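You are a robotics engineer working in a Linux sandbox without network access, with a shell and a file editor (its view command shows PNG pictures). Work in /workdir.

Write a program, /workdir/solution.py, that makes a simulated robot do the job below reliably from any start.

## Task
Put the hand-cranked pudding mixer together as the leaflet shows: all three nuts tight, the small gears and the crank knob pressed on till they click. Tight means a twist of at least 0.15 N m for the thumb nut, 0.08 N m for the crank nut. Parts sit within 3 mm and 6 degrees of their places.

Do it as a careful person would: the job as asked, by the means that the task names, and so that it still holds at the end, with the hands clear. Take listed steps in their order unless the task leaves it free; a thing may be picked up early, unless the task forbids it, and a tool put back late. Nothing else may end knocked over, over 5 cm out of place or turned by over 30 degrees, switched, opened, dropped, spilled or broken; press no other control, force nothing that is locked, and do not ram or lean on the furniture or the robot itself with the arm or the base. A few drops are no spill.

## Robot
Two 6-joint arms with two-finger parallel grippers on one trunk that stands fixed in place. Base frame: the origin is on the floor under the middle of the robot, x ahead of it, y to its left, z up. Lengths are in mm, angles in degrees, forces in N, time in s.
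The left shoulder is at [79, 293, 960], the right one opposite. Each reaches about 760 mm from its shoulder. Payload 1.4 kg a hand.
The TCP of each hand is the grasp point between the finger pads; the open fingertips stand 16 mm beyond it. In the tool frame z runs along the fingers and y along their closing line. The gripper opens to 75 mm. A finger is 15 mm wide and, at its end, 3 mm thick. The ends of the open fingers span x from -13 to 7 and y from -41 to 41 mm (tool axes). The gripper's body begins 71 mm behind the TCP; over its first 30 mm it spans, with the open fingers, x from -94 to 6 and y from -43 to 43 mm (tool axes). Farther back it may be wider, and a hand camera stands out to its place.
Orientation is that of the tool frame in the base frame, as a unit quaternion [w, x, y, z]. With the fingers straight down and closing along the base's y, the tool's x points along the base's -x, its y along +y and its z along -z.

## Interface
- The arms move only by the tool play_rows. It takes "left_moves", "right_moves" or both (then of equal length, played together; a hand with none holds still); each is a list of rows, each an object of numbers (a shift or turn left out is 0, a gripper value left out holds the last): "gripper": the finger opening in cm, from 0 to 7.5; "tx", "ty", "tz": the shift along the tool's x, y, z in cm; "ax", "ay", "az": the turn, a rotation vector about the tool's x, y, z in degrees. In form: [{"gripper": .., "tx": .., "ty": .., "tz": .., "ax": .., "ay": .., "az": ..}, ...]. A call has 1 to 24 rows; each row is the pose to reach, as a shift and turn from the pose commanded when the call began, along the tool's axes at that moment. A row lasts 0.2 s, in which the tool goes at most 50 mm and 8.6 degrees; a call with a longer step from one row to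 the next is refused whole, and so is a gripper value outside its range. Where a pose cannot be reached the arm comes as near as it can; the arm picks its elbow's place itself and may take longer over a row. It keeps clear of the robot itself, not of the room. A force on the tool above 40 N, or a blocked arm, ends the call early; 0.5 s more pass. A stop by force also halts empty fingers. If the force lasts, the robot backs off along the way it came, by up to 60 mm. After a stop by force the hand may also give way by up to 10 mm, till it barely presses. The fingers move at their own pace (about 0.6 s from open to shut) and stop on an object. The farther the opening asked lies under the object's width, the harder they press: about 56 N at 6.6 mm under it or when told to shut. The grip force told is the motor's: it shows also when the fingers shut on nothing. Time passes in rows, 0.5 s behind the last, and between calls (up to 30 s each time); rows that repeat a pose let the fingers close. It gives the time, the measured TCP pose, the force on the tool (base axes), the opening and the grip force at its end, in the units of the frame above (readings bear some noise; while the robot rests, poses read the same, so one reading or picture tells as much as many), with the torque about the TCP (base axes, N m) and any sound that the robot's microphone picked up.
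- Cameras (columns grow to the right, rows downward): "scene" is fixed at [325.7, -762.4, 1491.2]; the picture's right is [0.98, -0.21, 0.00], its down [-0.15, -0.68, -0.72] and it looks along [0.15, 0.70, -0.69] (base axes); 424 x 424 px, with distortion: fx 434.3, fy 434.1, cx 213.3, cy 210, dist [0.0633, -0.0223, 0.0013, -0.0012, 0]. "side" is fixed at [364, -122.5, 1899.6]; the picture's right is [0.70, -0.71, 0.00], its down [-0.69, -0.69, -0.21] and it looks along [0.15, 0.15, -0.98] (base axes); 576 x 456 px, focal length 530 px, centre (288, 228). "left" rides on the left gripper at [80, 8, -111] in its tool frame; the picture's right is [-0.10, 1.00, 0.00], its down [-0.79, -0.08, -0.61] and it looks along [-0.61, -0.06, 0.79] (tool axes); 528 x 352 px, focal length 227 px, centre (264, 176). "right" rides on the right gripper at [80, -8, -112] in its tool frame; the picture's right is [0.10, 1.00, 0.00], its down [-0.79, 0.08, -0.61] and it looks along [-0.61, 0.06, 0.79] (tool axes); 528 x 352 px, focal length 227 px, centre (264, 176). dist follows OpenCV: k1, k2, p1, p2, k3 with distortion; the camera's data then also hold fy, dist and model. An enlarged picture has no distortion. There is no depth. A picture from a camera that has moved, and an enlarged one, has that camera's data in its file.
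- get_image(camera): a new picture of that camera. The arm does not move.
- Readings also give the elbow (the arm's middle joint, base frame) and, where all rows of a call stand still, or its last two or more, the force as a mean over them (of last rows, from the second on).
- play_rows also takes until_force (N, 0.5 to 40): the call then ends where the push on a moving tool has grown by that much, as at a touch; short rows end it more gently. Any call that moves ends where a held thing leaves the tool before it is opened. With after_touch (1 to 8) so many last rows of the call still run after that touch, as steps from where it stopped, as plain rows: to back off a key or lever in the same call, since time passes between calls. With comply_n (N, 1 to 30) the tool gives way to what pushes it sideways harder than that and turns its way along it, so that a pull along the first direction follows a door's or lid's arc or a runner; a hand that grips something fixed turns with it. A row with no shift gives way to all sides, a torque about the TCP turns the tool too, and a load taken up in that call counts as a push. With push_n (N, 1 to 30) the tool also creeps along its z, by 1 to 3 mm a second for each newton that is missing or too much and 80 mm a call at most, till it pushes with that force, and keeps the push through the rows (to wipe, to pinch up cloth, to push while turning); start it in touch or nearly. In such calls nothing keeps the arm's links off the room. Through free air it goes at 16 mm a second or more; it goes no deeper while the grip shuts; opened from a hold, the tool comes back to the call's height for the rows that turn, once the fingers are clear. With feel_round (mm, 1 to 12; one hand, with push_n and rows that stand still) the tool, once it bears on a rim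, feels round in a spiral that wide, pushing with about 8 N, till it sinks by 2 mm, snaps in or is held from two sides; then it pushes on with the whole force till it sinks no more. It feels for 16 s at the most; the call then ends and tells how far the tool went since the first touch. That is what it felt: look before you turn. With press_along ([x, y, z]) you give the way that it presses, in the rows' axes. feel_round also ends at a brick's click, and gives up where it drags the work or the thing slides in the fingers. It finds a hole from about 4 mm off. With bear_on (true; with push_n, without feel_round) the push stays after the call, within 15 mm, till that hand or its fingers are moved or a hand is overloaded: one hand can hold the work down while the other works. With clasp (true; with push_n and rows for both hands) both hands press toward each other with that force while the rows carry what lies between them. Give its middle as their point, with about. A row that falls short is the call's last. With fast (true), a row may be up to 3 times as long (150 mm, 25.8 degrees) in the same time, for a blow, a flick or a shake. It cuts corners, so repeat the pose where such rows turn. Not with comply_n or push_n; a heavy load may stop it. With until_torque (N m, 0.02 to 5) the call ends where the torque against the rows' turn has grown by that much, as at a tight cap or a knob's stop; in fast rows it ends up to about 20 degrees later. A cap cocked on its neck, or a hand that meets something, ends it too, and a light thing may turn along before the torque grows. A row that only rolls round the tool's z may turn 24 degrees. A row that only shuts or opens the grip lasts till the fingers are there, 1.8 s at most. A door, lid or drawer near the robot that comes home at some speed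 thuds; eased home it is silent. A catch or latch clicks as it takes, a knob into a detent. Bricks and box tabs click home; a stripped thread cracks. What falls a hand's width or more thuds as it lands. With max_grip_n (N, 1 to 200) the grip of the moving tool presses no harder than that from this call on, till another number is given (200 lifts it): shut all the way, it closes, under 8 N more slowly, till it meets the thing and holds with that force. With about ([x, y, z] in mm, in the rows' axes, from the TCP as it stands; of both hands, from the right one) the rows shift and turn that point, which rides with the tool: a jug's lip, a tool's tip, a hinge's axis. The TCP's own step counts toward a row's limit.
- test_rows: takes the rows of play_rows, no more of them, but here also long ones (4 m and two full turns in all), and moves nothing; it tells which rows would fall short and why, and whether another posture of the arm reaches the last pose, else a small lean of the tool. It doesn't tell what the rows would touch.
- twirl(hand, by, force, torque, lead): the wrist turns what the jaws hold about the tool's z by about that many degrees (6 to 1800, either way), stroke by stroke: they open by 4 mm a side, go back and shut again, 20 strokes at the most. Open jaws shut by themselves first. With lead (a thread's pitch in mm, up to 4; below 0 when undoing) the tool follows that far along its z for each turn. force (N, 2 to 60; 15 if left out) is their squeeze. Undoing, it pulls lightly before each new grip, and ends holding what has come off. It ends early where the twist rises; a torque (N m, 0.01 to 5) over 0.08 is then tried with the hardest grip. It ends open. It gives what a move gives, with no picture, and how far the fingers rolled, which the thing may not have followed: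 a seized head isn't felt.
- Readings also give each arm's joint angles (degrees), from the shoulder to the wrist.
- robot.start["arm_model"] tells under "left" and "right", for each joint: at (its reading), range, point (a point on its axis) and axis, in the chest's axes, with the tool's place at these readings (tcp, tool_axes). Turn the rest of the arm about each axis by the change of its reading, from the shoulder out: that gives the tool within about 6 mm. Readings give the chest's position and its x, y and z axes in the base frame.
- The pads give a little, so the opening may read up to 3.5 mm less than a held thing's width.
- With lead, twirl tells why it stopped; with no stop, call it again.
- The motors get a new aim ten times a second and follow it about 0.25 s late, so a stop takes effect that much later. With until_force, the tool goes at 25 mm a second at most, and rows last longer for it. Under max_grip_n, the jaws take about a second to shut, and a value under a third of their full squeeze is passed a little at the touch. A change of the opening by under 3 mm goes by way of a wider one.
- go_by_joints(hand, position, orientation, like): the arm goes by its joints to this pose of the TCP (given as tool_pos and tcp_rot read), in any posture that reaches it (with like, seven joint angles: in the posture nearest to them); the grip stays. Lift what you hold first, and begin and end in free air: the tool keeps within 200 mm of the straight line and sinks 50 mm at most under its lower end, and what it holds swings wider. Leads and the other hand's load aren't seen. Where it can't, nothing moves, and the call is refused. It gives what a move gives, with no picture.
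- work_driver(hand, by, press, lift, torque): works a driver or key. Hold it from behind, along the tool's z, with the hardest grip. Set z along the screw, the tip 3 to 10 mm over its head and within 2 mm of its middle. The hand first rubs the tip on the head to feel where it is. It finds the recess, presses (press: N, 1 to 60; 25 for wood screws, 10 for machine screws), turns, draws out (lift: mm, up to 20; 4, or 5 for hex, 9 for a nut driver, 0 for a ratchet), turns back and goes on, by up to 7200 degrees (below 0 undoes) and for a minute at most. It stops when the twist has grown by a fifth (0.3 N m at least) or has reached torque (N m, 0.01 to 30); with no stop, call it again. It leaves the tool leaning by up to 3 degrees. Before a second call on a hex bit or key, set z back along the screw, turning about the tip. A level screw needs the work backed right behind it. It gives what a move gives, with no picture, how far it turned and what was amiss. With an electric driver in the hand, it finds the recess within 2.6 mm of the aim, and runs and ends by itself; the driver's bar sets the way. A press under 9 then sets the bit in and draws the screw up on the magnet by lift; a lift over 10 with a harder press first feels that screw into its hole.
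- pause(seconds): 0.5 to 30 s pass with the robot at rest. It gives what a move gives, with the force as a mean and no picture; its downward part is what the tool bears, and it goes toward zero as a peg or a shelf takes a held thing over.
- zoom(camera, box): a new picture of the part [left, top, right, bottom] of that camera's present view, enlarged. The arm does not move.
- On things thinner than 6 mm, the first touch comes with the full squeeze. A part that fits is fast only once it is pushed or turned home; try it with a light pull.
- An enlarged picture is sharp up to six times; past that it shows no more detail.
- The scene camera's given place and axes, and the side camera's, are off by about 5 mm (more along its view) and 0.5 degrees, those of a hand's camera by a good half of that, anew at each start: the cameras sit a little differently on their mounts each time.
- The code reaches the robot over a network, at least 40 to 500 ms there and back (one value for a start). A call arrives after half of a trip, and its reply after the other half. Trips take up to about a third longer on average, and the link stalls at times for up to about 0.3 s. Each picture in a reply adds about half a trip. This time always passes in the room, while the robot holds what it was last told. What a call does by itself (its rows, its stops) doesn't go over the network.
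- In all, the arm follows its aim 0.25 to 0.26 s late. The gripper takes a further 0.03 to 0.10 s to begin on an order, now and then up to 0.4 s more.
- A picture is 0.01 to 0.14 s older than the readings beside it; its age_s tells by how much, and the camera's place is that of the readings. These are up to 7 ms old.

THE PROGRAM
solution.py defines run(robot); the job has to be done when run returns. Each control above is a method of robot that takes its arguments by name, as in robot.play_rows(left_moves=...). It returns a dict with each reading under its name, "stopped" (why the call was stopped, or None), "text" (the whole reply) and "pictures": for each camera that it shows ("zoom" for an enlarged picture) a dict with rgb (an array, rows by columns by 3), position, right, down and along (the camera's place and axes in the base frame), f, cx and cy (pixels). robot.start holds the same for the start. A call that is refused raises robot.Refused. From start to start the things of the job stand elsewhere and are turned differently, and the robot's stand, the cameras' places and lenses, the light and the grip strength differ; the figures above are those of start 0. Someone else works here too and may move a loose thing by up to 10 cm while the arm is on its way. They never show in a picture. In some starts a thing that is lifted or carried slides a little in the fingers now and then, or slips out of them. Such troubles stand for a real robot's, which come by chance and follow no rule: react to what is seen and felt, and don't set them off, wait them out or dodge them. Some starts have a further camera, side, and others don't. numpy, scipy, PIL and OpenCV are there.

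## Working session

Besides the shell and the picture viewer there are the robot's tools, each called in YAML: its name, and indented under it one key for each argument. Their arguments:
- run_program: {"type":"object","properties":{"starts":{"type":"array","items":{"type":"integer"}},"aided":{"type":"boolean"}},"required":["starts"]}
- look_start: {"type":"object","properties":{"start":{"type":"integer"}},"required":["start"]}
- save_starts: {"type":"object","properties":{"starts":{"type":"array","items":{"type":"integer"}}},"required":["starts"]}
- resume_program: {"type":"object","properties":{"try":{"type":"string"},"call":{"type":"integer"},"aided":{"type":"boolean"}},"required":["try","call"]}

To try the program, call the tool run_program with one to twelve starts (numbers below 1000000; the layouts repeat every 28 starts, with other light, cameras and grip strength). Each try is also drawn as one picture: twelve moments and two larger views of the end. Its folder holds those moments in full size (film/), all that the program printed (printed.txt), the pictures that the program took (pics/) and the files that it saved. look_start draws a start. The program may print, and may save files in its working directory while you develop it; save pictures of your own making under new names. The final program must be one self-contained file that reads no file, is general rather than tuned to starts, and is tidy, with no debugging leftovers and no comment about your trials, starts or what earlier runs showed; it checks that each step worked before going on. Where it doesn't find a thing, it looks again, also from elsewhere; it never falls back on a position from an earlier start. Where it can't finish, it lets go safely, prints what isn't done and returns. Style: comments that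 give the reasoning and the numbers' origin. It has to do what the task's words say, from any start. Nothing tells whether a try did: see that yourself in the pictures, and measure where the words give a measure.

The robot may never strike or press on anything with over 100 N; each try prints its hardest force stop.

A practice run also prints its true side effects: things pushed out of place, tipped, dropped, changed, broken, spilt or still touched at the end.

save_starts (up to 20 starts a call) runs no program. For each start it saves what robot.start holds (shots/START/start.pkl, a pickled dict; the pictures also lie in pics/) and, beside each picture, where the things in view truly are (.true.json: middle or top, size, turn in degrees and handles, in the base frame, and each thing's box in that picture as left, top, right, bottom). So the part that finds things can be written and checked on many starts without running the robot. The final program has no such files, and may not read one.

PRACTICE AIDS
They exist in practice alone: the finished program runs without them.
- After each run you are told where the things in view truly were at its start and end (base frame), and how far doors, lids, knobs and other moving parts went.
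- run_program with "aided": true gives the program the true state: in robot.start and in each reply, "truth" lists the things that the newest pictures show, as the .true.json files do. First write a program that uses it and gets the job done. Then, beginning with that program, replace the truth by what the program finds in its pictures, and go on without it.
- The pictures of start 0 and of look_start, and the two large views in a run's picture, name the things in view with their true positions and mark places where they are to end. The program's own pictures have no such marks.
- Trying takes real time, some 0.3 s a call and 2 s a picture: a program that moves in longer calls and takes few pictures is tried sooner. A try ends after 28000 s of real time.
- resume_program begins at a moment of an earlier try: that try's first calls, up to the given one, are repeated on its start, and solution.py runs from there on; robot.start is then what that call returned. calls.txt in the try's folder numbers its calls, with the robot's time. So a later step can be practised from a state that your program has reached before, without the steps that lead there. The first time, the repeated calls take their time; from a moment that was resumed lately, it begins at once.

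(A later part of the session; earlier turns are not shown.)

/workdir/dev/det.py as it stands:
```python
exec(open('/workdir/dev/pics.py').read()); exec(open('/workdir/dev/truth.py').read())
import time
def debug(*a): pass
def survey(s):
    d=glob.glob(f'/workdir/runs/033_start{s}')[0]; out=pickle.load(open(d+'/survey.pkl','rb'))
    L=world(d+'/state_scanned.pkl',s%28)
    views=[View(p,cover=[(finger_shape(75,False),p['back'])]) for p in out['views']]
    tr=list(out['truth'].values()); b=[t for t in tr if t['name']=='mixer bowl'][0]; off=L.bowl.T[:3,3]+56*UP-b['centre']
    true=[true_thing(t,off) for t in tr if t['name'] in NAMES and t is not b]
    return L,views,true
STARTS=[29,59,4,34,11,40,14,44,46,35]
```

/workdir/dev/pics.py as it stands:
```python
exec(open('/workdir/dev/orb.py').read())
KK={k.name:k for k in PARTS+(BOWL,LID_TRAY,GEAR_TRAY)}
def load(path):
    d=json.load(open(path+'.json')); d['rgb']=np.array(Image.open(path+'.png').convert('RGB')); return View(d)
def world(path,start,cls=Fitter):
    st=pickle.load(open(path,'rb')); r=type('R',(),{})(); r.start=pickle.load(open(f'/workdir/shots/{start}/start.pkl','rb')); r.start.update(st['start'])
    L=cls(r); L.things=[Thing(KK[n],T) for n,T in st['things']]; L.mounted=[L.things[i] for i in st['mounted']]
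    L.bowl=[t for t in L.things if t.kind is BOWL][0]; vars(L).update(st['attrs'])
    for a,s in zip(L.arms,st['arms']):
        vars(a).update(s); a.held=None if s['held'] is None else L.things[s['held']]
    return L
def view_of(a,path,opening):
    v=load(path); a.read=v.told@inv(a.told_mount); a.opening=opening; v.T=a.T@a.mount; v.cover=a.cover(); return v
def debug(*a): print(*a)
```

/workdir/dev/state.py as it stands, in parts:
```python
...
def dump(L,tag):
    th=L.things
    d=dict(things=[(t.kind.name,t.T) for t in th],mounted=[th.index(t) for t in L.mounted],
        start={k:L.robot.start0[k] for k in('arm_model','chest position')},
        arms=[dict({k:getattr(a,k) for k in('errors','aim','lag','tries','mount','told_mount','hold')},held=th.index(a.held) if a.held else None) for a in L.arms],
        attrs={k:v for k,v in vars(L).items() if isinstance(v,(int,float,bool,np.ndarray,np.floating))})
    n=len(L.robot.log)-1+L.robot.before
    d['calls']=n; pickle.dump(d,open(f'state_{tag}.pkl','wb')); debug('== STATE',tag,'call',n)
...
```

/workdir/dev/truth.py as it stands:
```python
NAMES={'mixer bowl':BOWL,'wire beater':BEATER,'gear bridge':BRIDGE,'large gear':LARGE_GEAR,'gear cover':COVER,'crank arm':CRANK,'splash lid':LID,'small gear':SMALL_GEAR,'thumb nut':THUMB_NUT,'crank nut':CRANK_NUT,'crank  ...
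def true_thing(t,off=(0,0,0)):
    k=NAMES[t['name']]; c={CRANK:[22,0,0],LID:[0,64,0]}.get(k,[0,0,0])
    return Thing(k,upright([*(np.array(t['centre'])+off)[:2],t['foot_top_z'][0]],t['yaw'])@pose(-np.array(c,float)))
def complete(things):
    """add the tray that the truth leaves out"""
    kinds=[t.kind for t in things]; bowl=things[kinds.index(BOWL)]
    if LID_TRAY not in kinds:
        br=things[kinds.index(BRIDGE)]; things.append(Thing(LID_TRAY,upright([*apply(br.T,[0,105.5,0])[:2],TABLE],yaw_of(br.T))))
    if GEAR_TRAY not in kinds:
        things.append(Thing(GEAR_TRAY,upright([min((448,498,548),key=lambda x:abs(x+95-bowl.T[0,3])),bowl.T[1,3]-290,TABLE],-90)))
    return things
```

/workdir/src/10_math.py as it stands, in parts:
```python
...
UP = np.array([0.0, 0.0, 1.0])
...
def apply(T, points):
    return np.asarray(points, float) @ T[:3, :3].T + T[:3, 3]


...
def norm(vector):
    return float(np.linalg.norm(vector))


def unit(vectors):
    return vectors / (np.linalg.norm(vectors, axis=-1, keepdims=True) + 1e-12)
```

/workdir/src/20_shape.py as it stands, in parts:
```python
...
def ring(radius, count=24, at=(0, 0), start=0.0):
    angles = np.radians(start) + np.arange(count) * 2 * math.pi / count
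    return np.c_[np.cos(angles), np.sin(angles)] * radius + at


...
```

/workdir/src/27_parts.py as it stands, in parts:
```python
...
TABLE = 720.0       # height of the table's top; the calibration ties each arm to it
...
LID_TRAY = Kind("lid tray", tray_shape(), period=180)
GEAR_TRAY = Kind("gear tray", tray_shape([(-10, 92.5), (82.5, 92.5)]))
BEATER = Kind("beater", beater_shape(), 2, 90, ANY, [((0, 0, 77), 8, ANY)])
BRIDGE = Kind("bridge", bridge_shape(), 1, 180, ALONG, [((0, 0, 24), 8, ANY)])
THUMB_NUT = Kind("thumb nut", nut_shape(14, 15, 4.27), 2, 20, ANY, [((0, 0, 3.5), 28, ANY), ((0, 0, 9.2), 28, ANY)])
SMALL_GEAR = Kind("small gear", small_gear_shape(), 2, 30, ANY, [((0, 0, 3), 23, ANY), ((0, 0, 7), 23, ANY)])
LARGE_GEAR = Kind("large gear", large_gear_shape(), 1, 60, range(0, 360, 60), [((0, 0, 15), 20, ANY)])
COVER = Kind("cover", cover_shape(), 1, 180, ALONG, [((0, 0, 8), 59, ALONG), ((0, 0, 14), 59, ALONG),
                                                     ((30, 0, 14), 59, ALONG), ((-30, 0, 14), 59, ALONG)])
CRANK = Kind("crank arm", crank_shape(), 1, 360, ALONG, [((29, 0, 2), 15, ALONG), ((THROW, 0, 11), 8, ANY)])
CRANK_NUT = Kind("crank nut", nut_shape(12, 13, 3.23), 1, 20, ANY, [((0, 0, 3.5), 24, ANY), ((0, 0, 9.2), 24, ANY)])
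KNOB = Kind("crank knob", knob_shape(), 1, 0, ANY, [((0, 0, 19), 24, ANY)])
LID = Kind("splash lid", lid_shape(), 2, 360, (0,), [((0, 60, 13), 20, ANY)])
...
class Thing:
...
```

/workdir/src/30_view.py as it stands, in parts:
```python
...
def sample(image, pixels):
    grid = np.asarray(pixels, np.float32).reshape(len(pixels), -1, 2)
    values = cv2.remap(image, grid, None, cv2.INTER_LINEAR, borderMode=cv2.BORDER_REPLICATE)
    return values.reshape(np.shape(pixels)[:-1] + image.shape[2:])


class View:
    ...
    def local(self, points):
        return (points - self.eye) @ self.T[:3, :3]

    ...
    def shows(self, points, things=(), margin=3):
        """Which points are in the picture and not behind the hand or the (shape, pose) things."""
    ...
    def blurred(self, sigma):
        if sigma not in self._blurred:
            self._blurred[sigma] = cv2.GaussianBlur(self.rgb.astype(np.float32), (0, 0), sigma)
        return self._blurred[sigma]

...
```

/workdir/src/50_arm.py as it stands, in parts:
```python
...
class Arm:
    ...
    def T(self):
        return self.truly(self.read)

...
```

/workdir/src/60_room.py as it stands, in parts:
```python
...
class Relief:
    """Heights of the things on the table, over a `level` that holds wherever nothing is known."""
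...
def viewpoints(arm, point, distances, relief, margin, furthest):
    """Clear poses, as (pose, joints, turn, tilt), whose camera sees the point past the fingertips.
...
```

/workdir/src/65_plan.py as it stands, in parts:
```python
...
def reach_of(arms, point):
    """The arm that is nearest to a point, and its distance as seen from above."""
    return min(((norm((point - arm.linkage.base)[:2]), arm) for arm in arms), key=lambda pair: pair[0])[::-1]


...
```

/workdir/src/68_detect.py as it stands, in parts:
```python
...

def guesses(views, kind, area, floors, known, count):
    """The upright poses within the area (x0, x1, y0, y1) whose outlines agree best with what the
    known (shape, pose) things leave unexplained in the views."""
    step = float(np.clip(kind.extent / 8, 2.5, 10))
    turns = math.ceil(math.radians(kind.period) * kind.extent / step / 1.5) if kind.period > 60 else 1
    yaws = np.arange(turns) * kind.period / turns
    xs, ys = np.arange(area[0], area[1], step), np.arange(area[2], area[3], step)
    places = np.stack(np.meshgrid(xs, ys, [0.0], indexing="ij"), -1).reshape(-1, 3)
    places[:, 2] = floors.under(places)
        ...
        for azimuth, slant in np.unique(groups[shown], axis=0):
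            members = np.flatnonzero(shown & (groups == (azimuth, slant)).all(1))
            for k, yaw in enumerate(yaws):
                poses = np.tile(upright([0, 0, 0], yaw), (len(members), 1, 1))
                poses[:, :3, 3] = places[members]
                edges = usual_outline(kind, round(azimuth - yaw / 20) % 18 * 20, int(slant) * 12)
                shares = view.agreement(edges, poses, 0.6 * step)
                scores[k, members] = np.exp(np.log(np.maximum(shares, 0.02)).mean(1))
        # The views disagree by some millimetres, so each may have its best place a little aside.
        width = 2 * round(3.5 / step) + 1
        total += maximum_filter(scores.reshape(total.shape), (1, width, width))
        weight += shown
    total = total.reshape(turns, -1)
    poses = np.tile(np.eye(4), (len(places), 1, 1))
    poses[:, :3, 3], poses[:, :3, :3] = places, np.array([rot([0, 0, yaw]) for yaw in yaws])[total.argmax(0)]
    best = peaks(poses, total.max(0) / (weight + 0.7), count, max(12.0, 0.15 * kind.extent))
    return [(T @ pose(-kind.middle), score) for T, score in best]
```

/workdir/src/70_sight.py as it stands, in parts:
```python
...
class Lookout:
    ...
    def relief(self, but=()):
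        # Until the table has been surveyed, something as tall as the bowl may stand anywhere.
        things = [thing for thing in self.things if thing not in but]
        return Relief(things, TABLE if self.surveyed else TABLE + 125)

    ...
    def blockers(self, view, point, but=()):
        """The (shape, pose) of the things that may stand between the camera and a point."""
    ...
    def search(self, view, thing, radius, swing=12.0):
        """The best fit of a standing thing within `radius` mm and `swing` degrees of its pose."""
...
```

View /tmp/a.png

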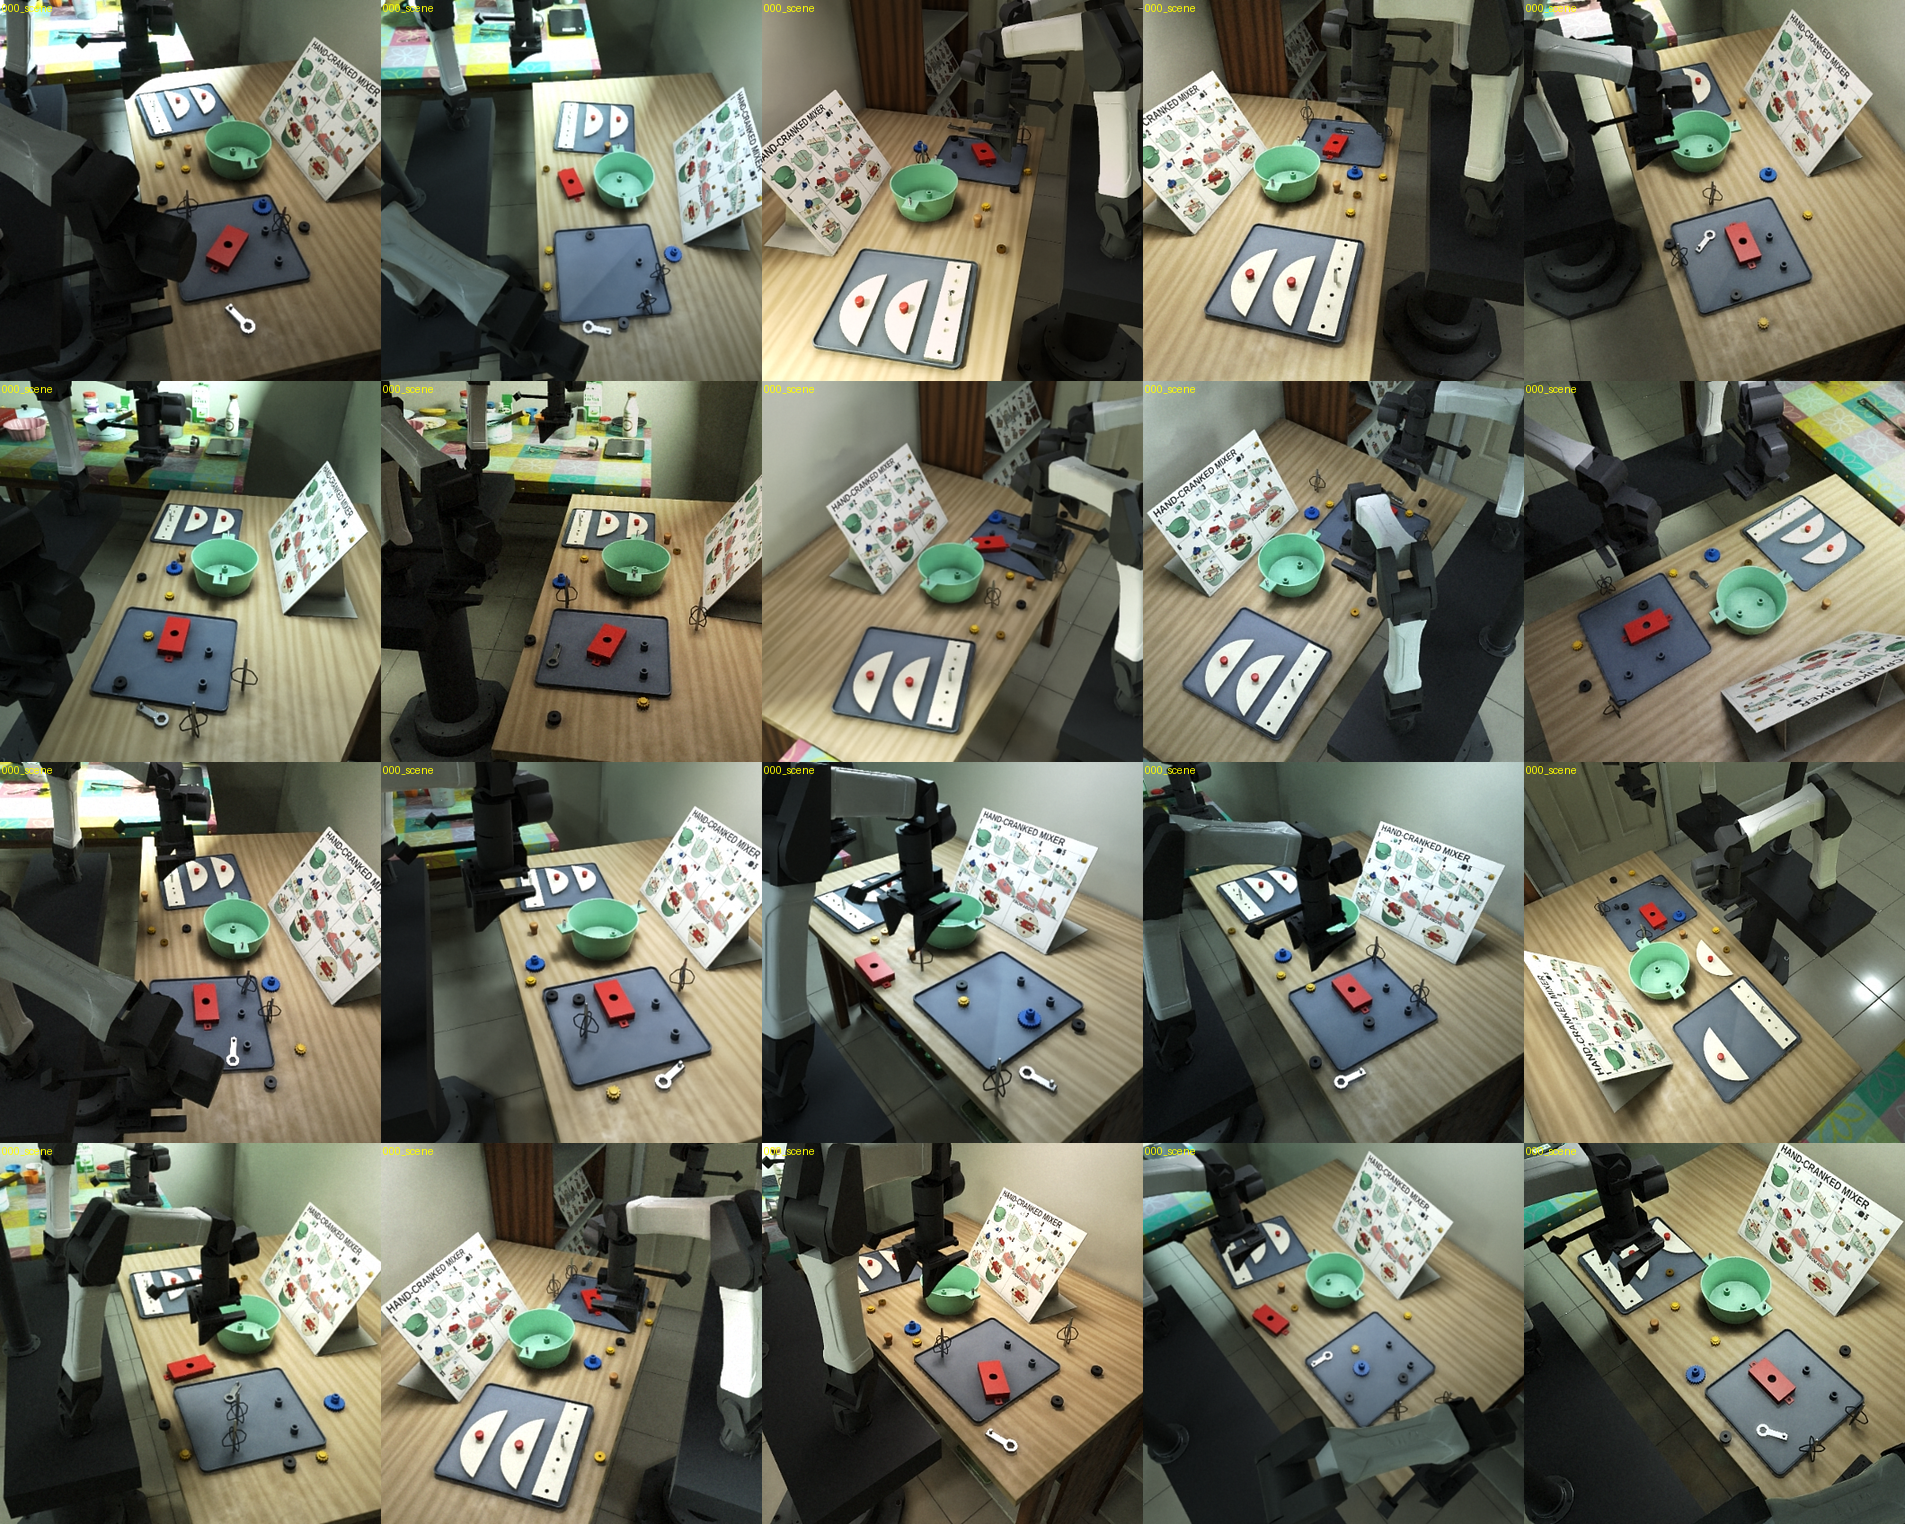

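```bash
cd /workdir && python3 - <<'E'
import re
p='src/68_detect.py'; s=open(p).read()
s=s.replace('''def guesses(views''','''def standing_out(view, middles, kind):
    """How much (0 to 1) a squat part there would differ in colour from all round it, the same way."""
    scales = view.f / view.local(middles)[:, 2]
    image = np.log(view.blurred(2.5) + 12)
    pixels, rays = view.pixels(middles)[:, None], scales[:, None, None] * ring(1, 12)
    inner = sample(image, pixels + 0.55 * kind.extent * rays)
    outer = sample(image, pixels + (math.hypot(kind.extent, kind.height / 2) + 5) * rays)
    steps = inner - outer
    steps -= 0.6 * steps.mean(2, keepdims=True)     # shadows alter the brightness, and hardly the hue
    alike = np.sort((steps * unit(steps.mean(1, keepdims=True))).sum(2), 1)[:, 2].clip(0)
    return alike / (alike + 0.25)


def guesses(views''')
s=s.replace('''        # The views disagree by some''','''        if kind.period <= 60 and shown.any():
            scores[0, shown] = EW * scores[0, shown] + BW * standing_out(view, middles[shown], kind)
        # The views disagree by some''')
open(p,'w').write(s)
E
cat > /tmp/t2.py <<'E'
exec(open('/workdir/dev/det.py').read())
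import sys
res={}
for s in map(int,sys.argv[1:]):
    L,views,true=survey(s); true=complete(true+[L.bowl]); b=L.bowl.T[:3,3]
    area=(b[0]-330,b[0]+240,b[1]-600,b[1]+500)
    big=[t for t in true if t.kind.period>60]; floors=Relief([t for t in big if 'tray' in t.kind.name])
    for kind in (LARGE_GEAR,SMALL_GEAR,THUMB_NUT,CRANK_NUT,KNOB):
        out=[]
        for EW,BW in((0,1),(1,.5)):
            t0=time.time()
            G=guesses(views,kind,area,floors,[(t.shape,t.T) for t in big],25)
            ranks=[next(((k,round(float(sc),2)) for k,(T,sc) in enumerate(G) if norm(T[:2,3]-t.T[:2,3])<10),None) for t in true if t.kind is kind]
            out.append((ranks,round(float(G[8][1]),2),round(time.time()-t0,1)))
        print(s,kind.name,*out,flush=True)
E
export OMP_NUM_THREADS=1; (timeout 550 python3 /tmp/t2.py 29 59 4 34 11 > /tmp/o1 2>&1 &) ; timeout 550 python3 /tmp/t2.py 40 14 44 46 35 > /tmp/o2 2>&1; sleep 5; cat /tmp/o1 /tmp/o2
```

```text
29 large gear ([(12, 0.88)], 0.98, 2.9) ([(4, 0.66)], 0.62, 2.9)
29 small gear ([None, None], 1.31, 3.8) ([None, None], 0.89, 3.7)
29 thumb nut ([None, None], 1.24, 3.3) ([None, None], 0.85, 3.6)
29 crank nut ([None], 1.24, 3.7) ([None], 0.91, 3.5)
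29 crank knob ([None], 1.48, 3.1) ([(21, 0.8)], 0.93, 3.5)
59 large gear ([(14, 0.79)], 0.99, 2.8) ([(9, 0.63)], 0.63, 2.9)
59 small gear ([None, None], 1.01, 3.8) ([None, None], 0.64, 3.4)
59 thumb nut ([None, None], 0.99, 3.6) ([None, (8, 0.67)], 0.67, 3.6)
59 crank nut ([(18, 0.89)], 0.95, 3.5) ([(10, 0.66)], 0.66, 3.0)
59 crank knob ([None], 1.17, 2.9) ([(17, 0.62)], 0.74, 3.3)
4 large gear ([(7, 0.74)], 0.74, 2.6) ([(3, 0.55)], 0.49, 2.8)
4 small gear ([(16, 0.82), None], 1.08, 3.4) ([(18, 0.61), None], 0.7, 3.4)
4 thumb nut ([None, None], 0.96, 3.3) ([None, None], 0.64, 3.4)
4 crank nut ([None], 1.04, 3.4) ([(3, 0.82)], 0.75, 3.5)
4 crank knob ([(13, 0.91)], 1.26, 3.4) ([(4, 0.82)], 0.79, 3.2)
34 large gear ([(12, 0.81)], 0.96, 2.4) ([(9, 0.6)], 0.6, 2.3)
34 small gear ([(7, 1.07), None], 1.07, 3.1) ([(7, 0.7), None], 0.7, 3.2)
34 thumb nut ([None, None], 1.05, 3.1) ([None, (22, 0.57)], 0.71, 3.1)
34 crank nut ([(21, 0.86)], 1.12, 3.0) ([(4, 0.84)], 0.71, 3.1)
34 crank knob ([None], 1.17, 3.0) ([(9, 0.74)], 0.75, 3.1)
11 large gear ([None], 0.98, 2.6) ([(15, 0.53)], 0.65, 2.5)
11 small gear ([None, None], 1.25, 3.3) ([None, None], 0.86, 3.3)
11 thumb nut ([None, None], 1.26, 3.3) ([(15, 0.73), (20, 0.66)], 0.81, 3.4)
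11 crank nut ([None], 1.08, 3.5) ([(17, 0.69)], 0.74, 3.5)
40 large gear ([(15, 0.65)], 0.79, 2.6) ([(9, 0.44)], 0.48, 2.6)
40 small gear ([None, None], 1.24, 3.2) ([None, None], 0.8, 3.2)
40 thumb nut ([None, None], 1.2, 3.0) ([None, (11, 0.77)], 0.81, 3.1)
40 crank nut ([(22, 0.9)], 1.13, 3.3) ([(7, 0.88)], 0.88, 3.3)
40 crank knob ([None], 0.99, 3.2) ([(5, 0.79)], 0.68, 2.8)
14 large gear ([(15, 0.68)], 0.83, 2.7) ([(6, 0.6)], 0.56, 2.6)
14 small gear ([None, (8, 0.88)], 0.88, 3.5) ([None, (13, 0.57)], 0.6, 3.5)
14 thumb nut ([(13, 0.82), None], 0.91, 3.3) ([(5, 0.77), (6, 0.74)], 0.73, 3.4)
14 crank nut ([None], 0.95, 3.6) ([(17, 0.57)], 0.7, 3.4)
14 crank knob ([None], 1.13, 2.9) ([(9, 0.72)], 0.76, 2.8)
44 large gear ([(20, 0.66)], 0.98, 2.4) ([(15, 0.54)], 0.7, 2.5)
44 small gear ([None, None], 1.33, 3.2) ([None, None], 0.97, 3.5)
44 thumb nut ([None, None], 1.3, 3.3) ([None, (12, 0.75)], 0.98, 3.4)
44 crank nut ([None], 1.83, 3.2) ([None], 1.1, 3.5)
44 crank knob ([None], 1.45, 3.1) ([(24, 0.7)], 0.93, 3.4)
46 large gear ([(15, 0.7)], 0.84, 2.7) ([(7, 0.57)], 0.56, 2.6)
46 small gear ([None, None], 1.13, 3.1) ([(21, 0.61), None], 0.76, 3.2)
46 thumb nut ([None, None], 0.99, 3.2) ([(15, 0.63), (12, 0.64)], 0.68, 3.2)
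46 crank nut ([None], 1.15, 3.2) ([(8, 0.75)], 0.75, 3.3)
46 crank knob ([None], 1.34, 3.0) ([None], 0.77, 3.0)
35 large gear ([(0, 2.99)], 1.04, 2.3) ([(0, 2.06)], 0.71, 2.4)
35 small gear ([None, None], 1.67, 3.1) ([None, None], 1.07, 3.0)
35 thumb nut ([None, None], 1.63, 3.1) ([None, None], 1.08, 3.1)
35 crank nut ([None], 1.76, 3.0) ([(19, 0.9)], 1.15, 3.1)
35 crank knob ([None], 1.49, 3.1) ([(15, 0.79)], 0.96, 3.1)
```

```bash
cd /workdir && python3 - <<'E'
p='src/68_detect.py'; s=open(p).read()
s=s.replace("        weight += shown\n","        weight += maximum_filter(shown.reshape(total.shape[1:]), width).ravel()\n")
open(p,'w').write(s)
E
grep -n "standing_out\|weight +=" src/68_detect.py
export OMP_NUM_THREADS=1; (timeout 550 python3 /tmp/t2.py 29 59 4 34 11 > /tmp/o1 2>&1 &) ; timeout 550 python3 /tmp/t2.py 40 14 44 46 35 > /tmp/o2 2>&1; sleep 12; cat /tmp/o1 /tmp/o2
```

```text
24:def standing_out(view, middles, kind):
70:            scores[0, shown] = EW * scores[0, shown] + BW * standing_out(view, middles[shown], kind)
74:        weight += maximum_filter(shown.reshape(total.shape[1:]), width).ravel()
29 large gear ([(0, 0.65)], 0.44, 3.3) ([(0, 0.52)], 0.31, 3.2)
29 small gear ([(1, 0.54), (20, 0.37)], 0.43, 4.4) ([(0, 0.39), (12, 0.25)], 0.29, 3.8)
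29 thumb nut ([(19, 0.36), (4, 0.49)], 0.43, 3.9) ([(3, 0.45), (0, 0.65)], 0.34, 3.8)
29 crank nut ([(7, 0.45)], 0.43, 4.0) ([(0, 0.61)], 0.32, 3.8)
29 crank knob ([(7, 0.53)], 0.52, 3.7) ([(0, 0.66)], 0.37, 3.9)
59 large gear ([(0, 0.67)], 0.5, 3.2) ([(0, 0.63)], 0.29, 3.0)
59 small gear ([(1, 0.56), (2, 0.55)], 0.46, 3.6) ([(0, 0.45), (1, 0.44)], 0.29, 4.2)
59 thumb nut ([(10, 0.39), (3, 0.51)], 0.42, 6.7) ([(5, 0.4), (0, 0.67)], 0.34, 7.2)
59 crank nut ([(0, 0.57)], 0.47, 4.6) ([(0, 0.66)], 0.37, 4.2)
59 crank knob ([(10, 0.46)], 0.48, 3.7) ([(0, 0.61)], 0.39, 3.7)
4 large gear ([(1, 0.66)], 0.44, 3.1) ([(0, 0.55)], 0.29, 2.9)
4 small gear ([(0, 0.65), (11, 0.47)], 0.47, 3.5) ([(0, 0.5), (2, 0.38)], 0.31, 3.4)
4 thumb nut ([(14, 0.42), (6, 0.52)], 0.49, 3.2) ([(2, 0.48), (5, 0.4)], 0.34, 3.3)
4 crank nut ([(2, 0.6)], 0.47, 3.3) ([(0, 0.82)], 0.33, 4.0)
4 crank knob ([(2, 0.61)], 0.55, 3.9) ([(1, 0.64)], 0.38, 3.4)
34 large gear ([(0, 0.61)], 0.44, 2.8) ([(0, 0.57)], 0.27, 3.7)
34 small gear ([(1, 0.62), (8, 0.46)], 0.46, 3.8) ([(0, 0.44), (4, 0.33)], 0.3, 3.5)
34 thumb nut ([(13, 0.42), (14, 0.41)], 0.46, 3.6) ([(2, 0.44), (0, 0.57)], 0.32, 3.7)
34 crank nut ([(0, 0.62)], 0.45, 3.7) ([(0, 0.68)], 0.35, 3.8)
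34 crank knob ([(1, 0.63)], 0.49, 4.2) ([(0, 0.74)], 0.36, 4.0)
11 large gear ([(0, 0.61)], 0.41, 2.9) ([(0, 0.53)], 0.27, 3.0)
11 small gear ([(7, 0.46), (0, 0.61)], 0.45, 3.9) ([(2, 0.39), (0, 0.47)], 0.29, 3.7)
11 thumb nut ([(3, 0.53), (6, 0.46)], 0.44, 3.8) ([(0, 0.73), (3, 0.52)], 0.33, 3.6)
11 crank nut ([(8, 0.43)], 0.43, 3.9) ([(0, 0.69)], 0.36, 3.7)
11 crank knob ([None], 0.48, 3.7) ([(1, 0.58)], 0.44, 3.7)
40 large gear ([(6, 0.43)], 0.39, 3.3) ([(0, 0.44)], 0.24, 2.9)
40 small gear ([(2, 0.62), (0, 0.66)], 0.45, 3.9) ([(1, 0.5), (0, 0.52)], 0.3, 3.4)
40 thumb nut ([(11, 0.46), (8, 0.52)], 0.52, 3.5) ([(1, 0.62), (0, 0.77)], 0.35, 3.7)
40 crank nut ([(2, 0.62)], 0.45, 4.1) ([(0, 0.7)], 0.34, 3.9)
40 crank knob ([(3, 0.52)], 0.49, 3.9) ([(0, 0.65)], 0.41, 3.8)
14 large gear ([(2, 0.51)], 0.46, 2.9) ([(0, 0.46)], 0.29, 3.6)
14 small gear ([(0, 0.58), (1, 0.58)], 0.44, 4.0) ([(1, 0.43), (0, 0.47)], 0.31, 3.6)
14 thumb nut ([(4, 0.51), (3, 0.54)], 0.47, 3.5) ([(1, 0.54), (0, 0.74)], 0.34, 3.5)
14 crank nut ([(12, 0.43)], 0.45, 3.8) ([(0, 0.57)], 0.39, 4.3)
14 crank knob ([(2, 0.55)], 0.49, 4.1) ([(0, 0.72)], 0.43, 3.8)
44 large gear ([(0, 0.61)], 0.46, 3.0) ([(0, 0.46)], 0.27, 2.8)
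44 small gear ([(4, 0.52), (0, 0.6)], 0.47, 3.7) ([(0, 0.49), (2, 0.4)], 0.29, 3.6)
44 thumb nut ([None, (1, 0.58)], 0.45, 3.9) ([(1, 0.5), (0, 0.75)], 0.33, 3.8)
44 crank nut ([(21, 0.36)], 0.49, 3.3) ([(0, 0.56)], 0.34, 3.5)
44 crank knob ([(2, 0.55)], 0.49, 3.5) ([(1, 0.62)], 0.39, 3.8)
46 large gear ([(0, 0.58)], 0.42, 3.3) ([(0, 0.57)], 0.25, 2.7)
46 small gear ([(0, 0.7), (1, 0.59)], 0.48, 3.6) ([(0, 0.61), (1, 0.46)], 0.3, 4.4)
46 thumb nut ([(5, 0.5), (6, 0.48)], 0.45, 3.9) ([(1, 0.63), (0, 0.64)], 0.32, 3.7)
46 crank nut ([(4, 0.54)], 0.44, 3.7) ([(0, 0.75)], 0.34, 3.7)
46 crank knob ([None], 0.46, 3.8) ([(2, 0.54)], 0.37, 4.5)
35 large gear ([(0, 0.6)], 0.44, 3.2) ([(0, 0.41)], 0.28, 3.5)
35 small gear ([(0, 0.65), (2, 0.6)], 0.52, 3.6) ([(2, 0.43), (1, 0.46)], 0.29, 3.7)
35 thumb nut ([(4, 0.56), (14, 0.42)], 0.48, 4.1) ([(0, 0.75), (2, 0.54)], 0.35, 3.8)
35 crank nut ([(1, 0.6)], 0.5, 4.1) ([(0, 0.79)], 0.33, 3.5)
35 crank knob ([(0, 0.61)], 0.54, 3.5) ([(1, 0.62)], 0.41, 3.4)
```

```bash
cd /workdir && sed -i 's/scores\[0, shown\] = EW \* scores\[0, shown\] + BW \* standing_out(view, middles\[shown\], kind)/scores[0, shown] += 0.5 * standing_out(view, middles[shown], kind)/' src/68_detect.py && cat > /tmp/t3.py <<'E'
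exec(open('/workdir/dev/det.py').read())
import sys
res=[]
for s in map(int,sys.argv[1:]):
    L,views,true=survey(s); true=[t for t in complete(true+[L.bowl]) if t is not L.bowl]; b=L.bowl.T[:3,3]
    area=(b[0]-330,b[0]+240,b[1]-600,b[1]+500); L.things=[L.bowl]
    for kind in (GEAR_TRAY,LID_TRAY,LID,COVER,BRIDGE,BEATER,LARGE_GEAR,CRANK,KNOB,THUMB_NUT,CRANK_NUT,SMALL_GEAR):
        t0=time.time()
        floors=Relief([t for t in L.things if 'tray' in t.kind.name])
        G=guesses(views,kind,area,floors,[(t.shape,t.T) for t in L.things],6); t1=time.time()
        line=[]
        for T,sc in G:
            th=Thing(kind,T); mid=apply(T,kind.middle+kind.height/2*UP)
            fits=[]
            for v in views:
                pts=apply(T,kind.rim+kind.height/2*UP)
                share=v.shows(pts,L.blockers(v,mid)).mean()
                if share>(0.6 if kind.extent<60 else .3) and unit(v.eye-mid)[2]>.45:
                    f=L.search(v,th,max(7,kind.extent/10),max(12,kind.period/2*(kind.period<=90)))
                    fits.append((f.score,f.seen,share,f.T))
            ok=[t.kind.name for t in true if norm((apply(t.T,t.kind.middle)-mid)[:2])<14]
            good=kind.name in ok
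            res.append((s,kind.name,good,ok,sc,fits,[t.T for t in true if t.kind is kind]))
            line.append(('*' if good else (ok[0][:7] if ok else ''))+f'{sc:.2f}:'+'/'.join(f'{f[0]*100:.0f}' for f in sorted(fits,key=lambda f:-f[0])[:4]))
        print(s,kind.name,f'{t1-t0:.0f}+{time.time()-t1:.0f}s',' '.join(line),flush=True)
        L.things+=[t for t in true if t.kind is kind]
pickle.dump(res,open(f'/tmp/res{sys.argv[1]}.pkl','wb'))
E
export OMP_NUM_THREADS=1; (timeout 560 python3 /tmp/t3.py 29 59 4 > /tmp/o1 2>&1 &) ; timeout 560 python3 /tmp/t3.py 40 14 44 > /tmp/o2 2>&1; sleep 10; cat /tmp/o1 /tmp/o2 | sort -k2,3 -s
```

```text
4 beater 3+0s *0.28:68 *0.27:75 *0.24:48 *0.19:75 *0.15:68 *0.15:68
59 beater 3+1s *0.36:72 0.29:50 *0.23:73 *0.22:72 0.22:31 *0.17:71
40 beater 3+1s *0.52:79/78/71 *0.21:59/49 *0.20: *0.15: *0.14:52/45 0.14:
14 beater 3+1s *0.34:74 *0.34:45 *0.30:74/66 *0.28:74 *0.27:73/34 *0.21:74/66
44 beater 3+1s *0.48:77/77/76 0.38:74/49/47 *0.36:77/77/76 *0.29:74 *0.26:74/71 0.23:72/49/27
29 beater 4+1s *0.47:78/77/76 *0.40:57/33/31 *0.19:58/44/38 0.17:47/44/36 0.17:31/26/21 0.17:38/0
59 bridge 5+2s 0.16:14/12 0.15:10/9 *0.15:86/78 0.14:9/7 0.13:14/13 0.13:21/11
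40 bridge 5+2s *0.18:89/78/77/77 0.17:12 0.17:20 0.15:13/11/10 0.15:15/10 0.12:89/78/77/77
14 bridge 5+2s *0.16:85/80/79 0.13:26/18 0.13:22/21 0.13:15/10 0.12:13/9/8 0.12:20/14/12
4 bridge 5+3s *0.16:83/76/71 0.12:13/8/7/7 0.12:14/11/11/8 0.11:15/12/10/9 0.11:23/21/18 0.11:8/7/7
44 bridge 5+3s *0.20:97/92/82/69 0.15:18/18 0.14:82/69 0.14:12/12 beater0.14:22/21/19/13 0.13:27/21
29 bridge 6+3s *0.17:91/80/77/68 0.16:26/23 0.15:12/10 0.14:24/12 0.14:10/9 0.14:11/9
29 cover 4+1s 0.24:11/10 *0.24:89/83 0.23:10/7 0.22:11 0.22:11/9/4 0.21:15/13/4
59 cover 4+1s 0.23:7/7/6 0.23:9/8/8 *0.21:90/87/87/86 0.21:19/16 0.20:8/7/7 0.20:11/9/9/8
4 cover 4+1s 0.17:17/11/11/10 0.17:16/12/10/9 0.17:13/13 0.16:25 *0.16:91/89/88/84 0.16:11/11/8/7
40 cover 4+1s *0.44:90/84 0.21:8/7 0.19:18/12 0.19:14/12 0.19:11/9/8 0.19:16
14 cover 4+1s 0.25:21/15/14 *0.23:91/91/91/89 0.21:14/12/8 0.21:21/18/14 0.20:15/14/11 0.19:19/14/12
44 cover 4+1s 0.23:9/8/6 0.23:26/25 *0.22:91/91/90/90 0.22:24/20/14 0.22:25/23 0.21:21/19/14
29 crank arm 6+1s *0.40:82/81 *0.40:81 *0.34:49 0.29:56/46 0.28:34/33 0.28:24/23
59 crank arm 6+0s *0.40:65 *0.37:65/22 *0.36:65/62 0.27:37/26 0.25:36 0.25:49/34
4 crank arm 5+1s *0.35:65/65 *0.35:70/70 *0.29:65/64 0.26:39/29 0.26:16/16 0.26:34/31
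40 crank arm 5+0s *0.42:65 *0.42:65 *0.30:65 0.29:29 0.29:30 0.29:33
14 crank arm 5+1s 0.28:27/21/15 0.27:38/28/25 0.27:23/22/17 0.26:41/27/23 0.26:33/24/13 0.26:41/29/27
44 crank arm 5+1s 0.30:39/30/23/22 0.29:31/25/24/24 *0.28:59 *0.28:59 thumb n0.28:19 0.28:23
29 crank knob 4+1s *0.66:74/68/65/59 small g0.63:44/29 0.47:35 thumb n0.44:41 thumb n0.42:41/32/31/18 small g0.37:34/31
59 crank knob 4+1s *0.61:72/67 thumb n0.54:44 thumb n0.49:47/38/33/24 small g0.45:30/28 small g0.42:30/24 crank n0.40:35/15
4 crank knob 4+1s crank n0.65:80/23/22 *0.64:66/65 small g0.45:29/29/26 thumb n0.42:37 thumb n0.40:32/17 0.37:27/14
40 crank knob 4+1s *0.65:72/68/56/54 thumb n0.59:47/34/29 small g0.57:30/27/26 0.50:40 small g0.48:35/34/27 crank n0.46:31/22/21
14 crank knob 4+1s *0.72:75/72/71/69 thumb n0.58:38/33/30 thumb n0.54:52 crank n0.54:44 small g0.49:44/35/31 small g0.45:22
44 crank knob 4+0s thumb n0.65:41/37/26/25 *0.62:76/60 0.51:32 small g0.50:30/26 small g0.48:28/26 crank n0.48:39/32
29 crank nut 4+0s *0.61:76/70 small g0.43:27/25 small g0.32:29/28 small g0.32:29 0.29:24 0.27:19/13/0
59 crank nut 4+0s *0.66:73/70 small g0.47:31/30 small g0.44:33/24 small g0.37:33/22 small g0.35:33/25 *0.34:67/12
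4 crank nut 3+1s *0.82:82/71/67 small g0.53:45/41/40 small g0.43:44/41/40 0.37:26/23/21/19 0.34:24/16/12/8 small g0.34:30
40 crank nut 4+1s *0.70:81/79/69 small g0.56:30/29/24 small g0.50:33/32/26 small g0.33:28/23/15 0.32:32/22/22 0.32:78/28/26/21
14 crank nut 4+0s *0.57:78 small g0.48:31/29/26 small g0.43:32/20 *0.40:74 small g0.39:18 crank k0.35:26/15
44 crank nut 4+1s *0.56:78/68 small g0.44:26/24 small g0.42:28/25 0.40:26/19 small g0.36:27/26 0.33:19/17/8
29 gear tray 14+3s 0.17:9/9/8/6 0.16:13/12 0.15:27/15 0.15:26/24/16 0.15:17/16/15/12 0.14:19/17/15/13
59 gear tray 14+2s 0.15:30/15/5 0.15:36/20/18/10 0.15:9/9/9 0.14:9/9/6 0.14: 0.14:17/13/11
4 gear tray 11+2s *0.16:51/50 lid tra0.16:34/31/27 0.15:8/7/5 0.14:9/8 0.14:17 0.14:39/30/29
40 gear tray 12+2s 0.27:26/25 0.21:26/24/23 0.17:17/16 0.16:35/21/18 0.15:16/15/14/11 0.15:11/9/7
14 gear tray 12+2s 0.15:15/13 0.14:15/8 0.14:20/17 0.14:14/12 0.14:17/12 0.14:11/9/8
44 gear tray 12+1s 0.16:36/19 0.16:14/12 0.15:12 0.15:32/20/8 0.15:14/14/9 0.14:16
29 large gear 3+1s *0.52:69/65/59 *0.42:30/26/25 0.38:30/26/19 *0.37:69/65/59 *0.34:63/62/56 crank k0.32:14/12/10/10
59 large gear 3+1s *0.63:74/68/61/60 *0.38:74/68/68/60 thumb n0.37:16/15/14/13 0.36:26/25/13 0.33:13/12 0.32:31/26/23/20
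4 large gear 3+1s *0.55:65/61/59 0.44:30/30/24 0.35:30/29/13/11 *0.35:61/58/27 thumb n0.33:19/13 0.32:26/23/12
40 large gear 3+1s *0.44:65/56 thumb n0.35:12/12/11 0.32:12 small g0.32:17/15/12 crank k0.31:16/13/12/9 0.31:22/18
14 large gear 3+1s *0.46:69/68 crank k0.39:13/12/12/10 thumb n0.37:13 thumb n0.36:14/12/12 crank n0.32:13 *0.32:28/12/11
44 large gear 3+1s *0.46:69/69 *0.39:69/69 thumb n0.36:14/11/8 *0.33:69/69 0.32:12/10 *0.31:69/69
29 lid tray 8+3s *0.26:71/64/56/52 0.24:51/35/22/18 0.23:50/46/40/18 0.23:68/65/61/52 0.22:13/12 0.21:14/11
59 lid tray 8+2s *0.28:76/70/55/52 0.25:74/57/49/40 0.23:57/55/52 0.22:39/29/6 0.21:45/34/24/6 0.20:8/7/5
4 lid tray 7+3s 0.33:57/54/49 *0.32:60/56/55/50 0.32:47/45/35/32 0.24:28/20 0.23:47/37/32/12 0.21:27/14/13
40 lid tray 7+2s 0.40:38/30/23 0.29:33/30 *0.26:63/63/62/47 0.24:35/33/30 0.24:51/40/38 0.23:10/8/7
14 lid tray 8+3s *0.28:70/69/65/62 0.26:62/49/35 0.24:70/65/61/54 0.24:57/47/41/35 0.21:50/42/35/32 0.20:20/13
44 lid tray 7+2s *0.29:75/73/73 0.28:41/27/0 0.25:28/25 0.24:30/29/6 0.22:82/76/73/73 0.22:40/30/24/24
29 small gear 4+1s *0.39:68/67 *0.29:69/26 0.26:15/12/5 *0.25:65 0.24:13/13/0 0.24:20
59 small gear 4+1s *0.45:62/56 *0.44:60/60 *0.29:62/56 crank k0.24:13 *0.24:52/20 *0.24:61/60
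4 small gear 3+1s *0.50:55/53/51 *0.38:53 *0.36:55/53/51 0.30:22/16/16/14 0.28:17/15/12 *0.27:55/53/51
40 small gear 4+1s *0.52:65/64/63 *0.48:67/63/55 *0.41:65/64/63 *0.35:65/64/63 *0.29:67/56/54 0.28:18
14 small gear 4+1s *0.47:59/49 *0.43:68/63/53 *0.29:68/63/51 0.25:18/16/9 *0.24:15 0.24:15
44 small gear 4+1s *0.49:63/60 *0.40:68/64 *0.35:68/63 0.31:19/17 0.30:16/8/6 0.29:16/13/12
29 splash lid 7+2s *0.42:82/81/81/78 *0.28:87/82/51 0.24:27 0.23:18/17/13/13 0.23:9 0.23:17/15/14/11
59 splash lid 7+2s *0.38:91/88/83/81 *0.33:99/89/83/82 0.25:26/20/16 0.24:26/16/15 0.23:91/88/83/82 0.21:18/14
4 splash lid 6+2s *0.51:97/85/84/81 *0.46:80/80/74 0.29:96/85/84/81 0.25:97/85/84/81 0.23:41/36/36 0.22:32/26/22
40 splash lid 6+1s cover0.34:30/23 *0.29:87/83/77 0.25:21/19 0.25:21/17 *0.24:90/89/83/79 0.23:17/15
14 splash lid 6+2s *0.39:93/76 *0.38:83/82/73/72 0.27:28/22/21/18 thumb n0.23:17/13 crank k0.23:18/17/14/14 0.22:29/23/19/11
44 splash lid 7+2s *0.50:91/89/83/68 *0.46:85/83/66/60 thumb n0.30:23 0.28:27/26/17 0.25:18/18/15/11 0.24:23/20/17
29 thumb nut 4+0s *0.65:85/85/82/74 small g0.51:30/29 crank n0.49:38/36 *0.45:83 small g0.36:30 small g0.34:30/19
59 thumb nut 4+0s *0.67:77/74/72/68 crank n0.50:36/29 small g0.49:32/28 small g0.47:28/25 *0.40:71 small g0.38:30/22
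4 thumb nut 4+1s crank n0.62:28/25 small g0.50:43/41/39 *0.48:77 small g0.41:43/40/40 *0.40:73/65/50 small g0.34:24
40 thumb nut 4+1s *0.77:81/77/76 *0.62:70 small g0.61:33/23/21 crank n0.55:41/40/34 small g0.51:37/30/22 small g0.44:33/24/24
14 thumb nut 4+0s *0.74:72/71/67 *0.54:72 small g0.49:32/29/26 crank n0.48:30 small g0.40:30/16 0.34:13
44 thumb nut 4+0s *0.75:82/80/79/77 *0.50:71 small g0.47:24/23 crank n0.44:23/21 small g0.41:26/23 small g0.41:28/23
```

```bash
cd /workdir && cat dev/layouts.py | head -30; cat > /tmp/t4.py <<'E'
exec(open('/workdir/dev/det.py').read())
import sys
for s in STARTS:
    L,views,true=survey(s); b=L.bowl.T[:3,3]; L.surveyed=False
    line=[]
    for name,xs,ys in(('a',(-190,-50,90),(-450,-270,-90,110,320)),('b',(-210,-100,10,120),(-440,-240,-60,120,320)),('c',(-200,-70,60),(-480,-330,-180,-30,150,330))):
        V=[]
        for y in ys:
            for x in xs:
                point=np.array([b[0]+x,b[1]+y,TABLE]); arm=reach_of(L.arms,point)[0]
                options=viewpoints(arm,point,(300,360,430),L.relief(),15,L.furthest)
                if not options: continue
                T=min(options,key=lambda o:0.3*abs(o[2])+abs(o[3])+0.3*norm((o[0]@arm.mount)[:3,3]-point))[0]
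                for left in(0,1):
                    v=copy.copy(views[left]); v.T=T@arm.mount; V.append(v)
        cnt=[]
        for t in true:
            if 'tray' in t.kind.name: continue
            pts=apply(t.T,t.kind.rim+t.kind.height/2*UP); mid=pts.mean(0)
            cnt.append(sum(v.shows(pts,[(L.bowl.shape,L.bowl.T)]).mean()>(.6 if t.kind.extent<60 else .3) and unit(v.eye-mid)[2]>.45 for v in V))
        line.append(f'{name} {len(V)} '+''.join(str(min(c,9)) for c in sorted(cnt)))
    print(s,*line,sep=' | ',flush=True)
E
OMP_NUM_THREADS=1 timeout 560 python3 /tmp/t4.py
```

```text
import json,glob,numpy as np,cv2,math
def layout(s):
    seen={}
    for f in sorted(glob.glob(f'/workdir/shots/{s}/pics/*.true.json')):
        d=json.load(open(f))
        for t in (d if isinstance(d,list) else d.get('things',d)): seen[t['name'],tuple(t['centre'][:2])]=t
    return list(seen.values())
if __name__=='__main__':
    col={'bowl':(120,220,120),'beater':(255,0,255),'bridge':(200,200,200),'large':(255,100,0),'cover':(0,0,255),'crank arm':(100,140,140),'lid':(255,255,255),'small':(0,200,255),'thumb':(0,0,0),'crank nut':(0,255,200),'knob':(0,90,200),'tray':(110,90,80),'leaflet':(230,230,250)}
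    ims=[]
    for s in range(20):
        im=np.full((230,400,3),150,np.uint8); k=0.25
        P=lambda p:(int(200-p[1]*k),int(225-p[0]*k))
        for b in(293,-293):
            cv2.circle(im,P((79,b)),int(470*k),(170,170,170),1); cv2.circle(im,P((79,b)),4,(0,0,0),-1)
        L=layout(s)
        for t in sorted(L,key=lambda t:'tray' not in t['name']):
            c=[v for n,v in col.items() if n in t['name']][-1]
            a=math.radians(t['yaw']); R=np.array([[math.cos(a),-math.sin(a)],[math.sin(a),math.cos(a)]])
            q=np.array([[-1,-1],[1,-1],[1,1],[-1,1]])*np.array(t['size'][:2])/2@R.T+t['centre'][:2]
            if 'bowl' in t['name']:
                cv2.circle(im,P(t['centre']),int(95*k),c,-1); q=np.array([[-126,-19],[126,-19],[126,19],[-126,19]])@R.T+t['centre'][:2]
            cv2.fillConvexPoly(im,np.array([P(p) for p in q]),c)
        cv2.putText(im,f'{s} n={len(L)}',(2,14),0,.5,(0,0,0),1); im[:,-1]=0; im[-1]=0; ims.append(im)
    cv2.imwrite('/workdir/pics/layouts.png',np.vstack([np.hstack(ims[i:i+4]) for i in range(0,20,4)]))
29 | a 30 12233344445555 | b 40 22334445556677 | c 36 22333444445668
59 | a 30 11222333344457 | b 40 33444444445669 | c 36 23444444555689
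4 | a 30 22223334444556 | b 40 22333444456678 | c 36 02333344455567
34 | a 30 11233333444577 | b 40 12223333455578 | c 36 12233444556669
11 | a 30 02222333344459 | b 40 03444455555569 | c 36 22234444555579
40 | a 30 12333333444557 | b 40 13455556667777 | c 36 12333455566667
14 | a 30 11123444556667 | b 40 22334555567779 | c 36 22334445566677
44 | a 30 22223334455567 | b 40 22244444466679 | c 36 12233344444669
46 | a 30 22222444445556 | b 40 11344445556667 | c 36 22244455555669
35 | a 30 12233333334448 | b 40 12344555666779 | c 36 12334455556678
```

```bash
cd /workdir && ls runs | tr '\n' ' '; grep -l "tighten" runs/*/debug.txt; grep -h -B4 -A3 "tighten" runs/032*/debug.txt | cut -c1-260 | head -40; grep -h "heard" runs/*/debug.txt | cut -c1-200 | sort | uniq -c | sort -rn | head; grep -h ">>" runs/0[12]*/debug.txt | sed 's/.*play_rows//; s/[-0-9.]\+/N/g' | cut -c1-220 | sort | uniq -c | sort -rn | head -12
```

```text
002_start0 003_start0 004_start0 005_start2 006_start10 006_start15 006_start2 006_start5 006_start8 006_start9 007_start10 007_start2 008_start2 008_start5 009_start0 009_start13 009_start15 009_start2 010_start0 010_start15 011_start0 012_start2 012_start5 013_start5 014_start5 015_start5 016_start2 016_start7 017_start2 018_start2 019_start7 020_start2 021_start2 022_start2 023_start2 024_start2 025_start2 026_start2 027_start2 028_start2 029_start2 030_start2 031_start2 032_start2 033_start11 033_start14 033_start29 033_start34 033_start35 033_start4 033_start40 033_start44 033_start46 033_start59 runs/025_start2/debug.txt
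runs/032_start2/debug.txt
mixer 0.66 [-0.    0.59 -0.09  0.02  0.01 -0.01] 721.0
look crank nut 0.9 [-0.22 -0.87  1.78  0.2   0.1   0.84]
  height 0 1.8 ([0.0, -1.0, 1.5], -105, 'tilt', 0, 'yaw', 152.0, 'bowl', -103.0, 0)
   >> 850 play_rows stopped in row 6 (left hand): the torque grew by the amount asked; the commanded pose is now the measured one
  tighten 8 stopped in row 6 (left hand): the torque grew by the amount asked; the commanded pose is now the measured one 22.4 [-0.01, -0.03, -0.14]
mixer 0.68 [-0.4  -0.8  -0.16  0.12 -0.12 -0.13] 720.9
look crank nut 0.9 [-0.07 -0.04  0.18 -0.11  0.32 -7.8 ]
  height 2.0 ([0.0, -1.0, 1.5], -113, 'tilt', 0, 'yaw', 144.0, 'bowl', -103.0, 0)
      1    >> 879 play_rows heard: snap
      1    >> 555 play_rows heard: snap
      1    >> 524 play_rows heard: snap
      1    >> 521 play_rows heard: snap
     42  left_mean force: [N, N, N] | right_mean force: [N, N, N]
     24    >> N pause left_mean force: [N, N, N] | right_mean force: [N, N, N]
      3  heard: snap
      2  stopped in row N (right hand): the torque grew by the amount asked; the commanded pose is now the measured one
      1  the right tool went since the first touch: [N, N, N]
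      1  the left tool went since the first touch: [N, N, N]
      1  stopped in row N (left hand): the torque grew by the amount asked; the commanded pose is now the measured one
```

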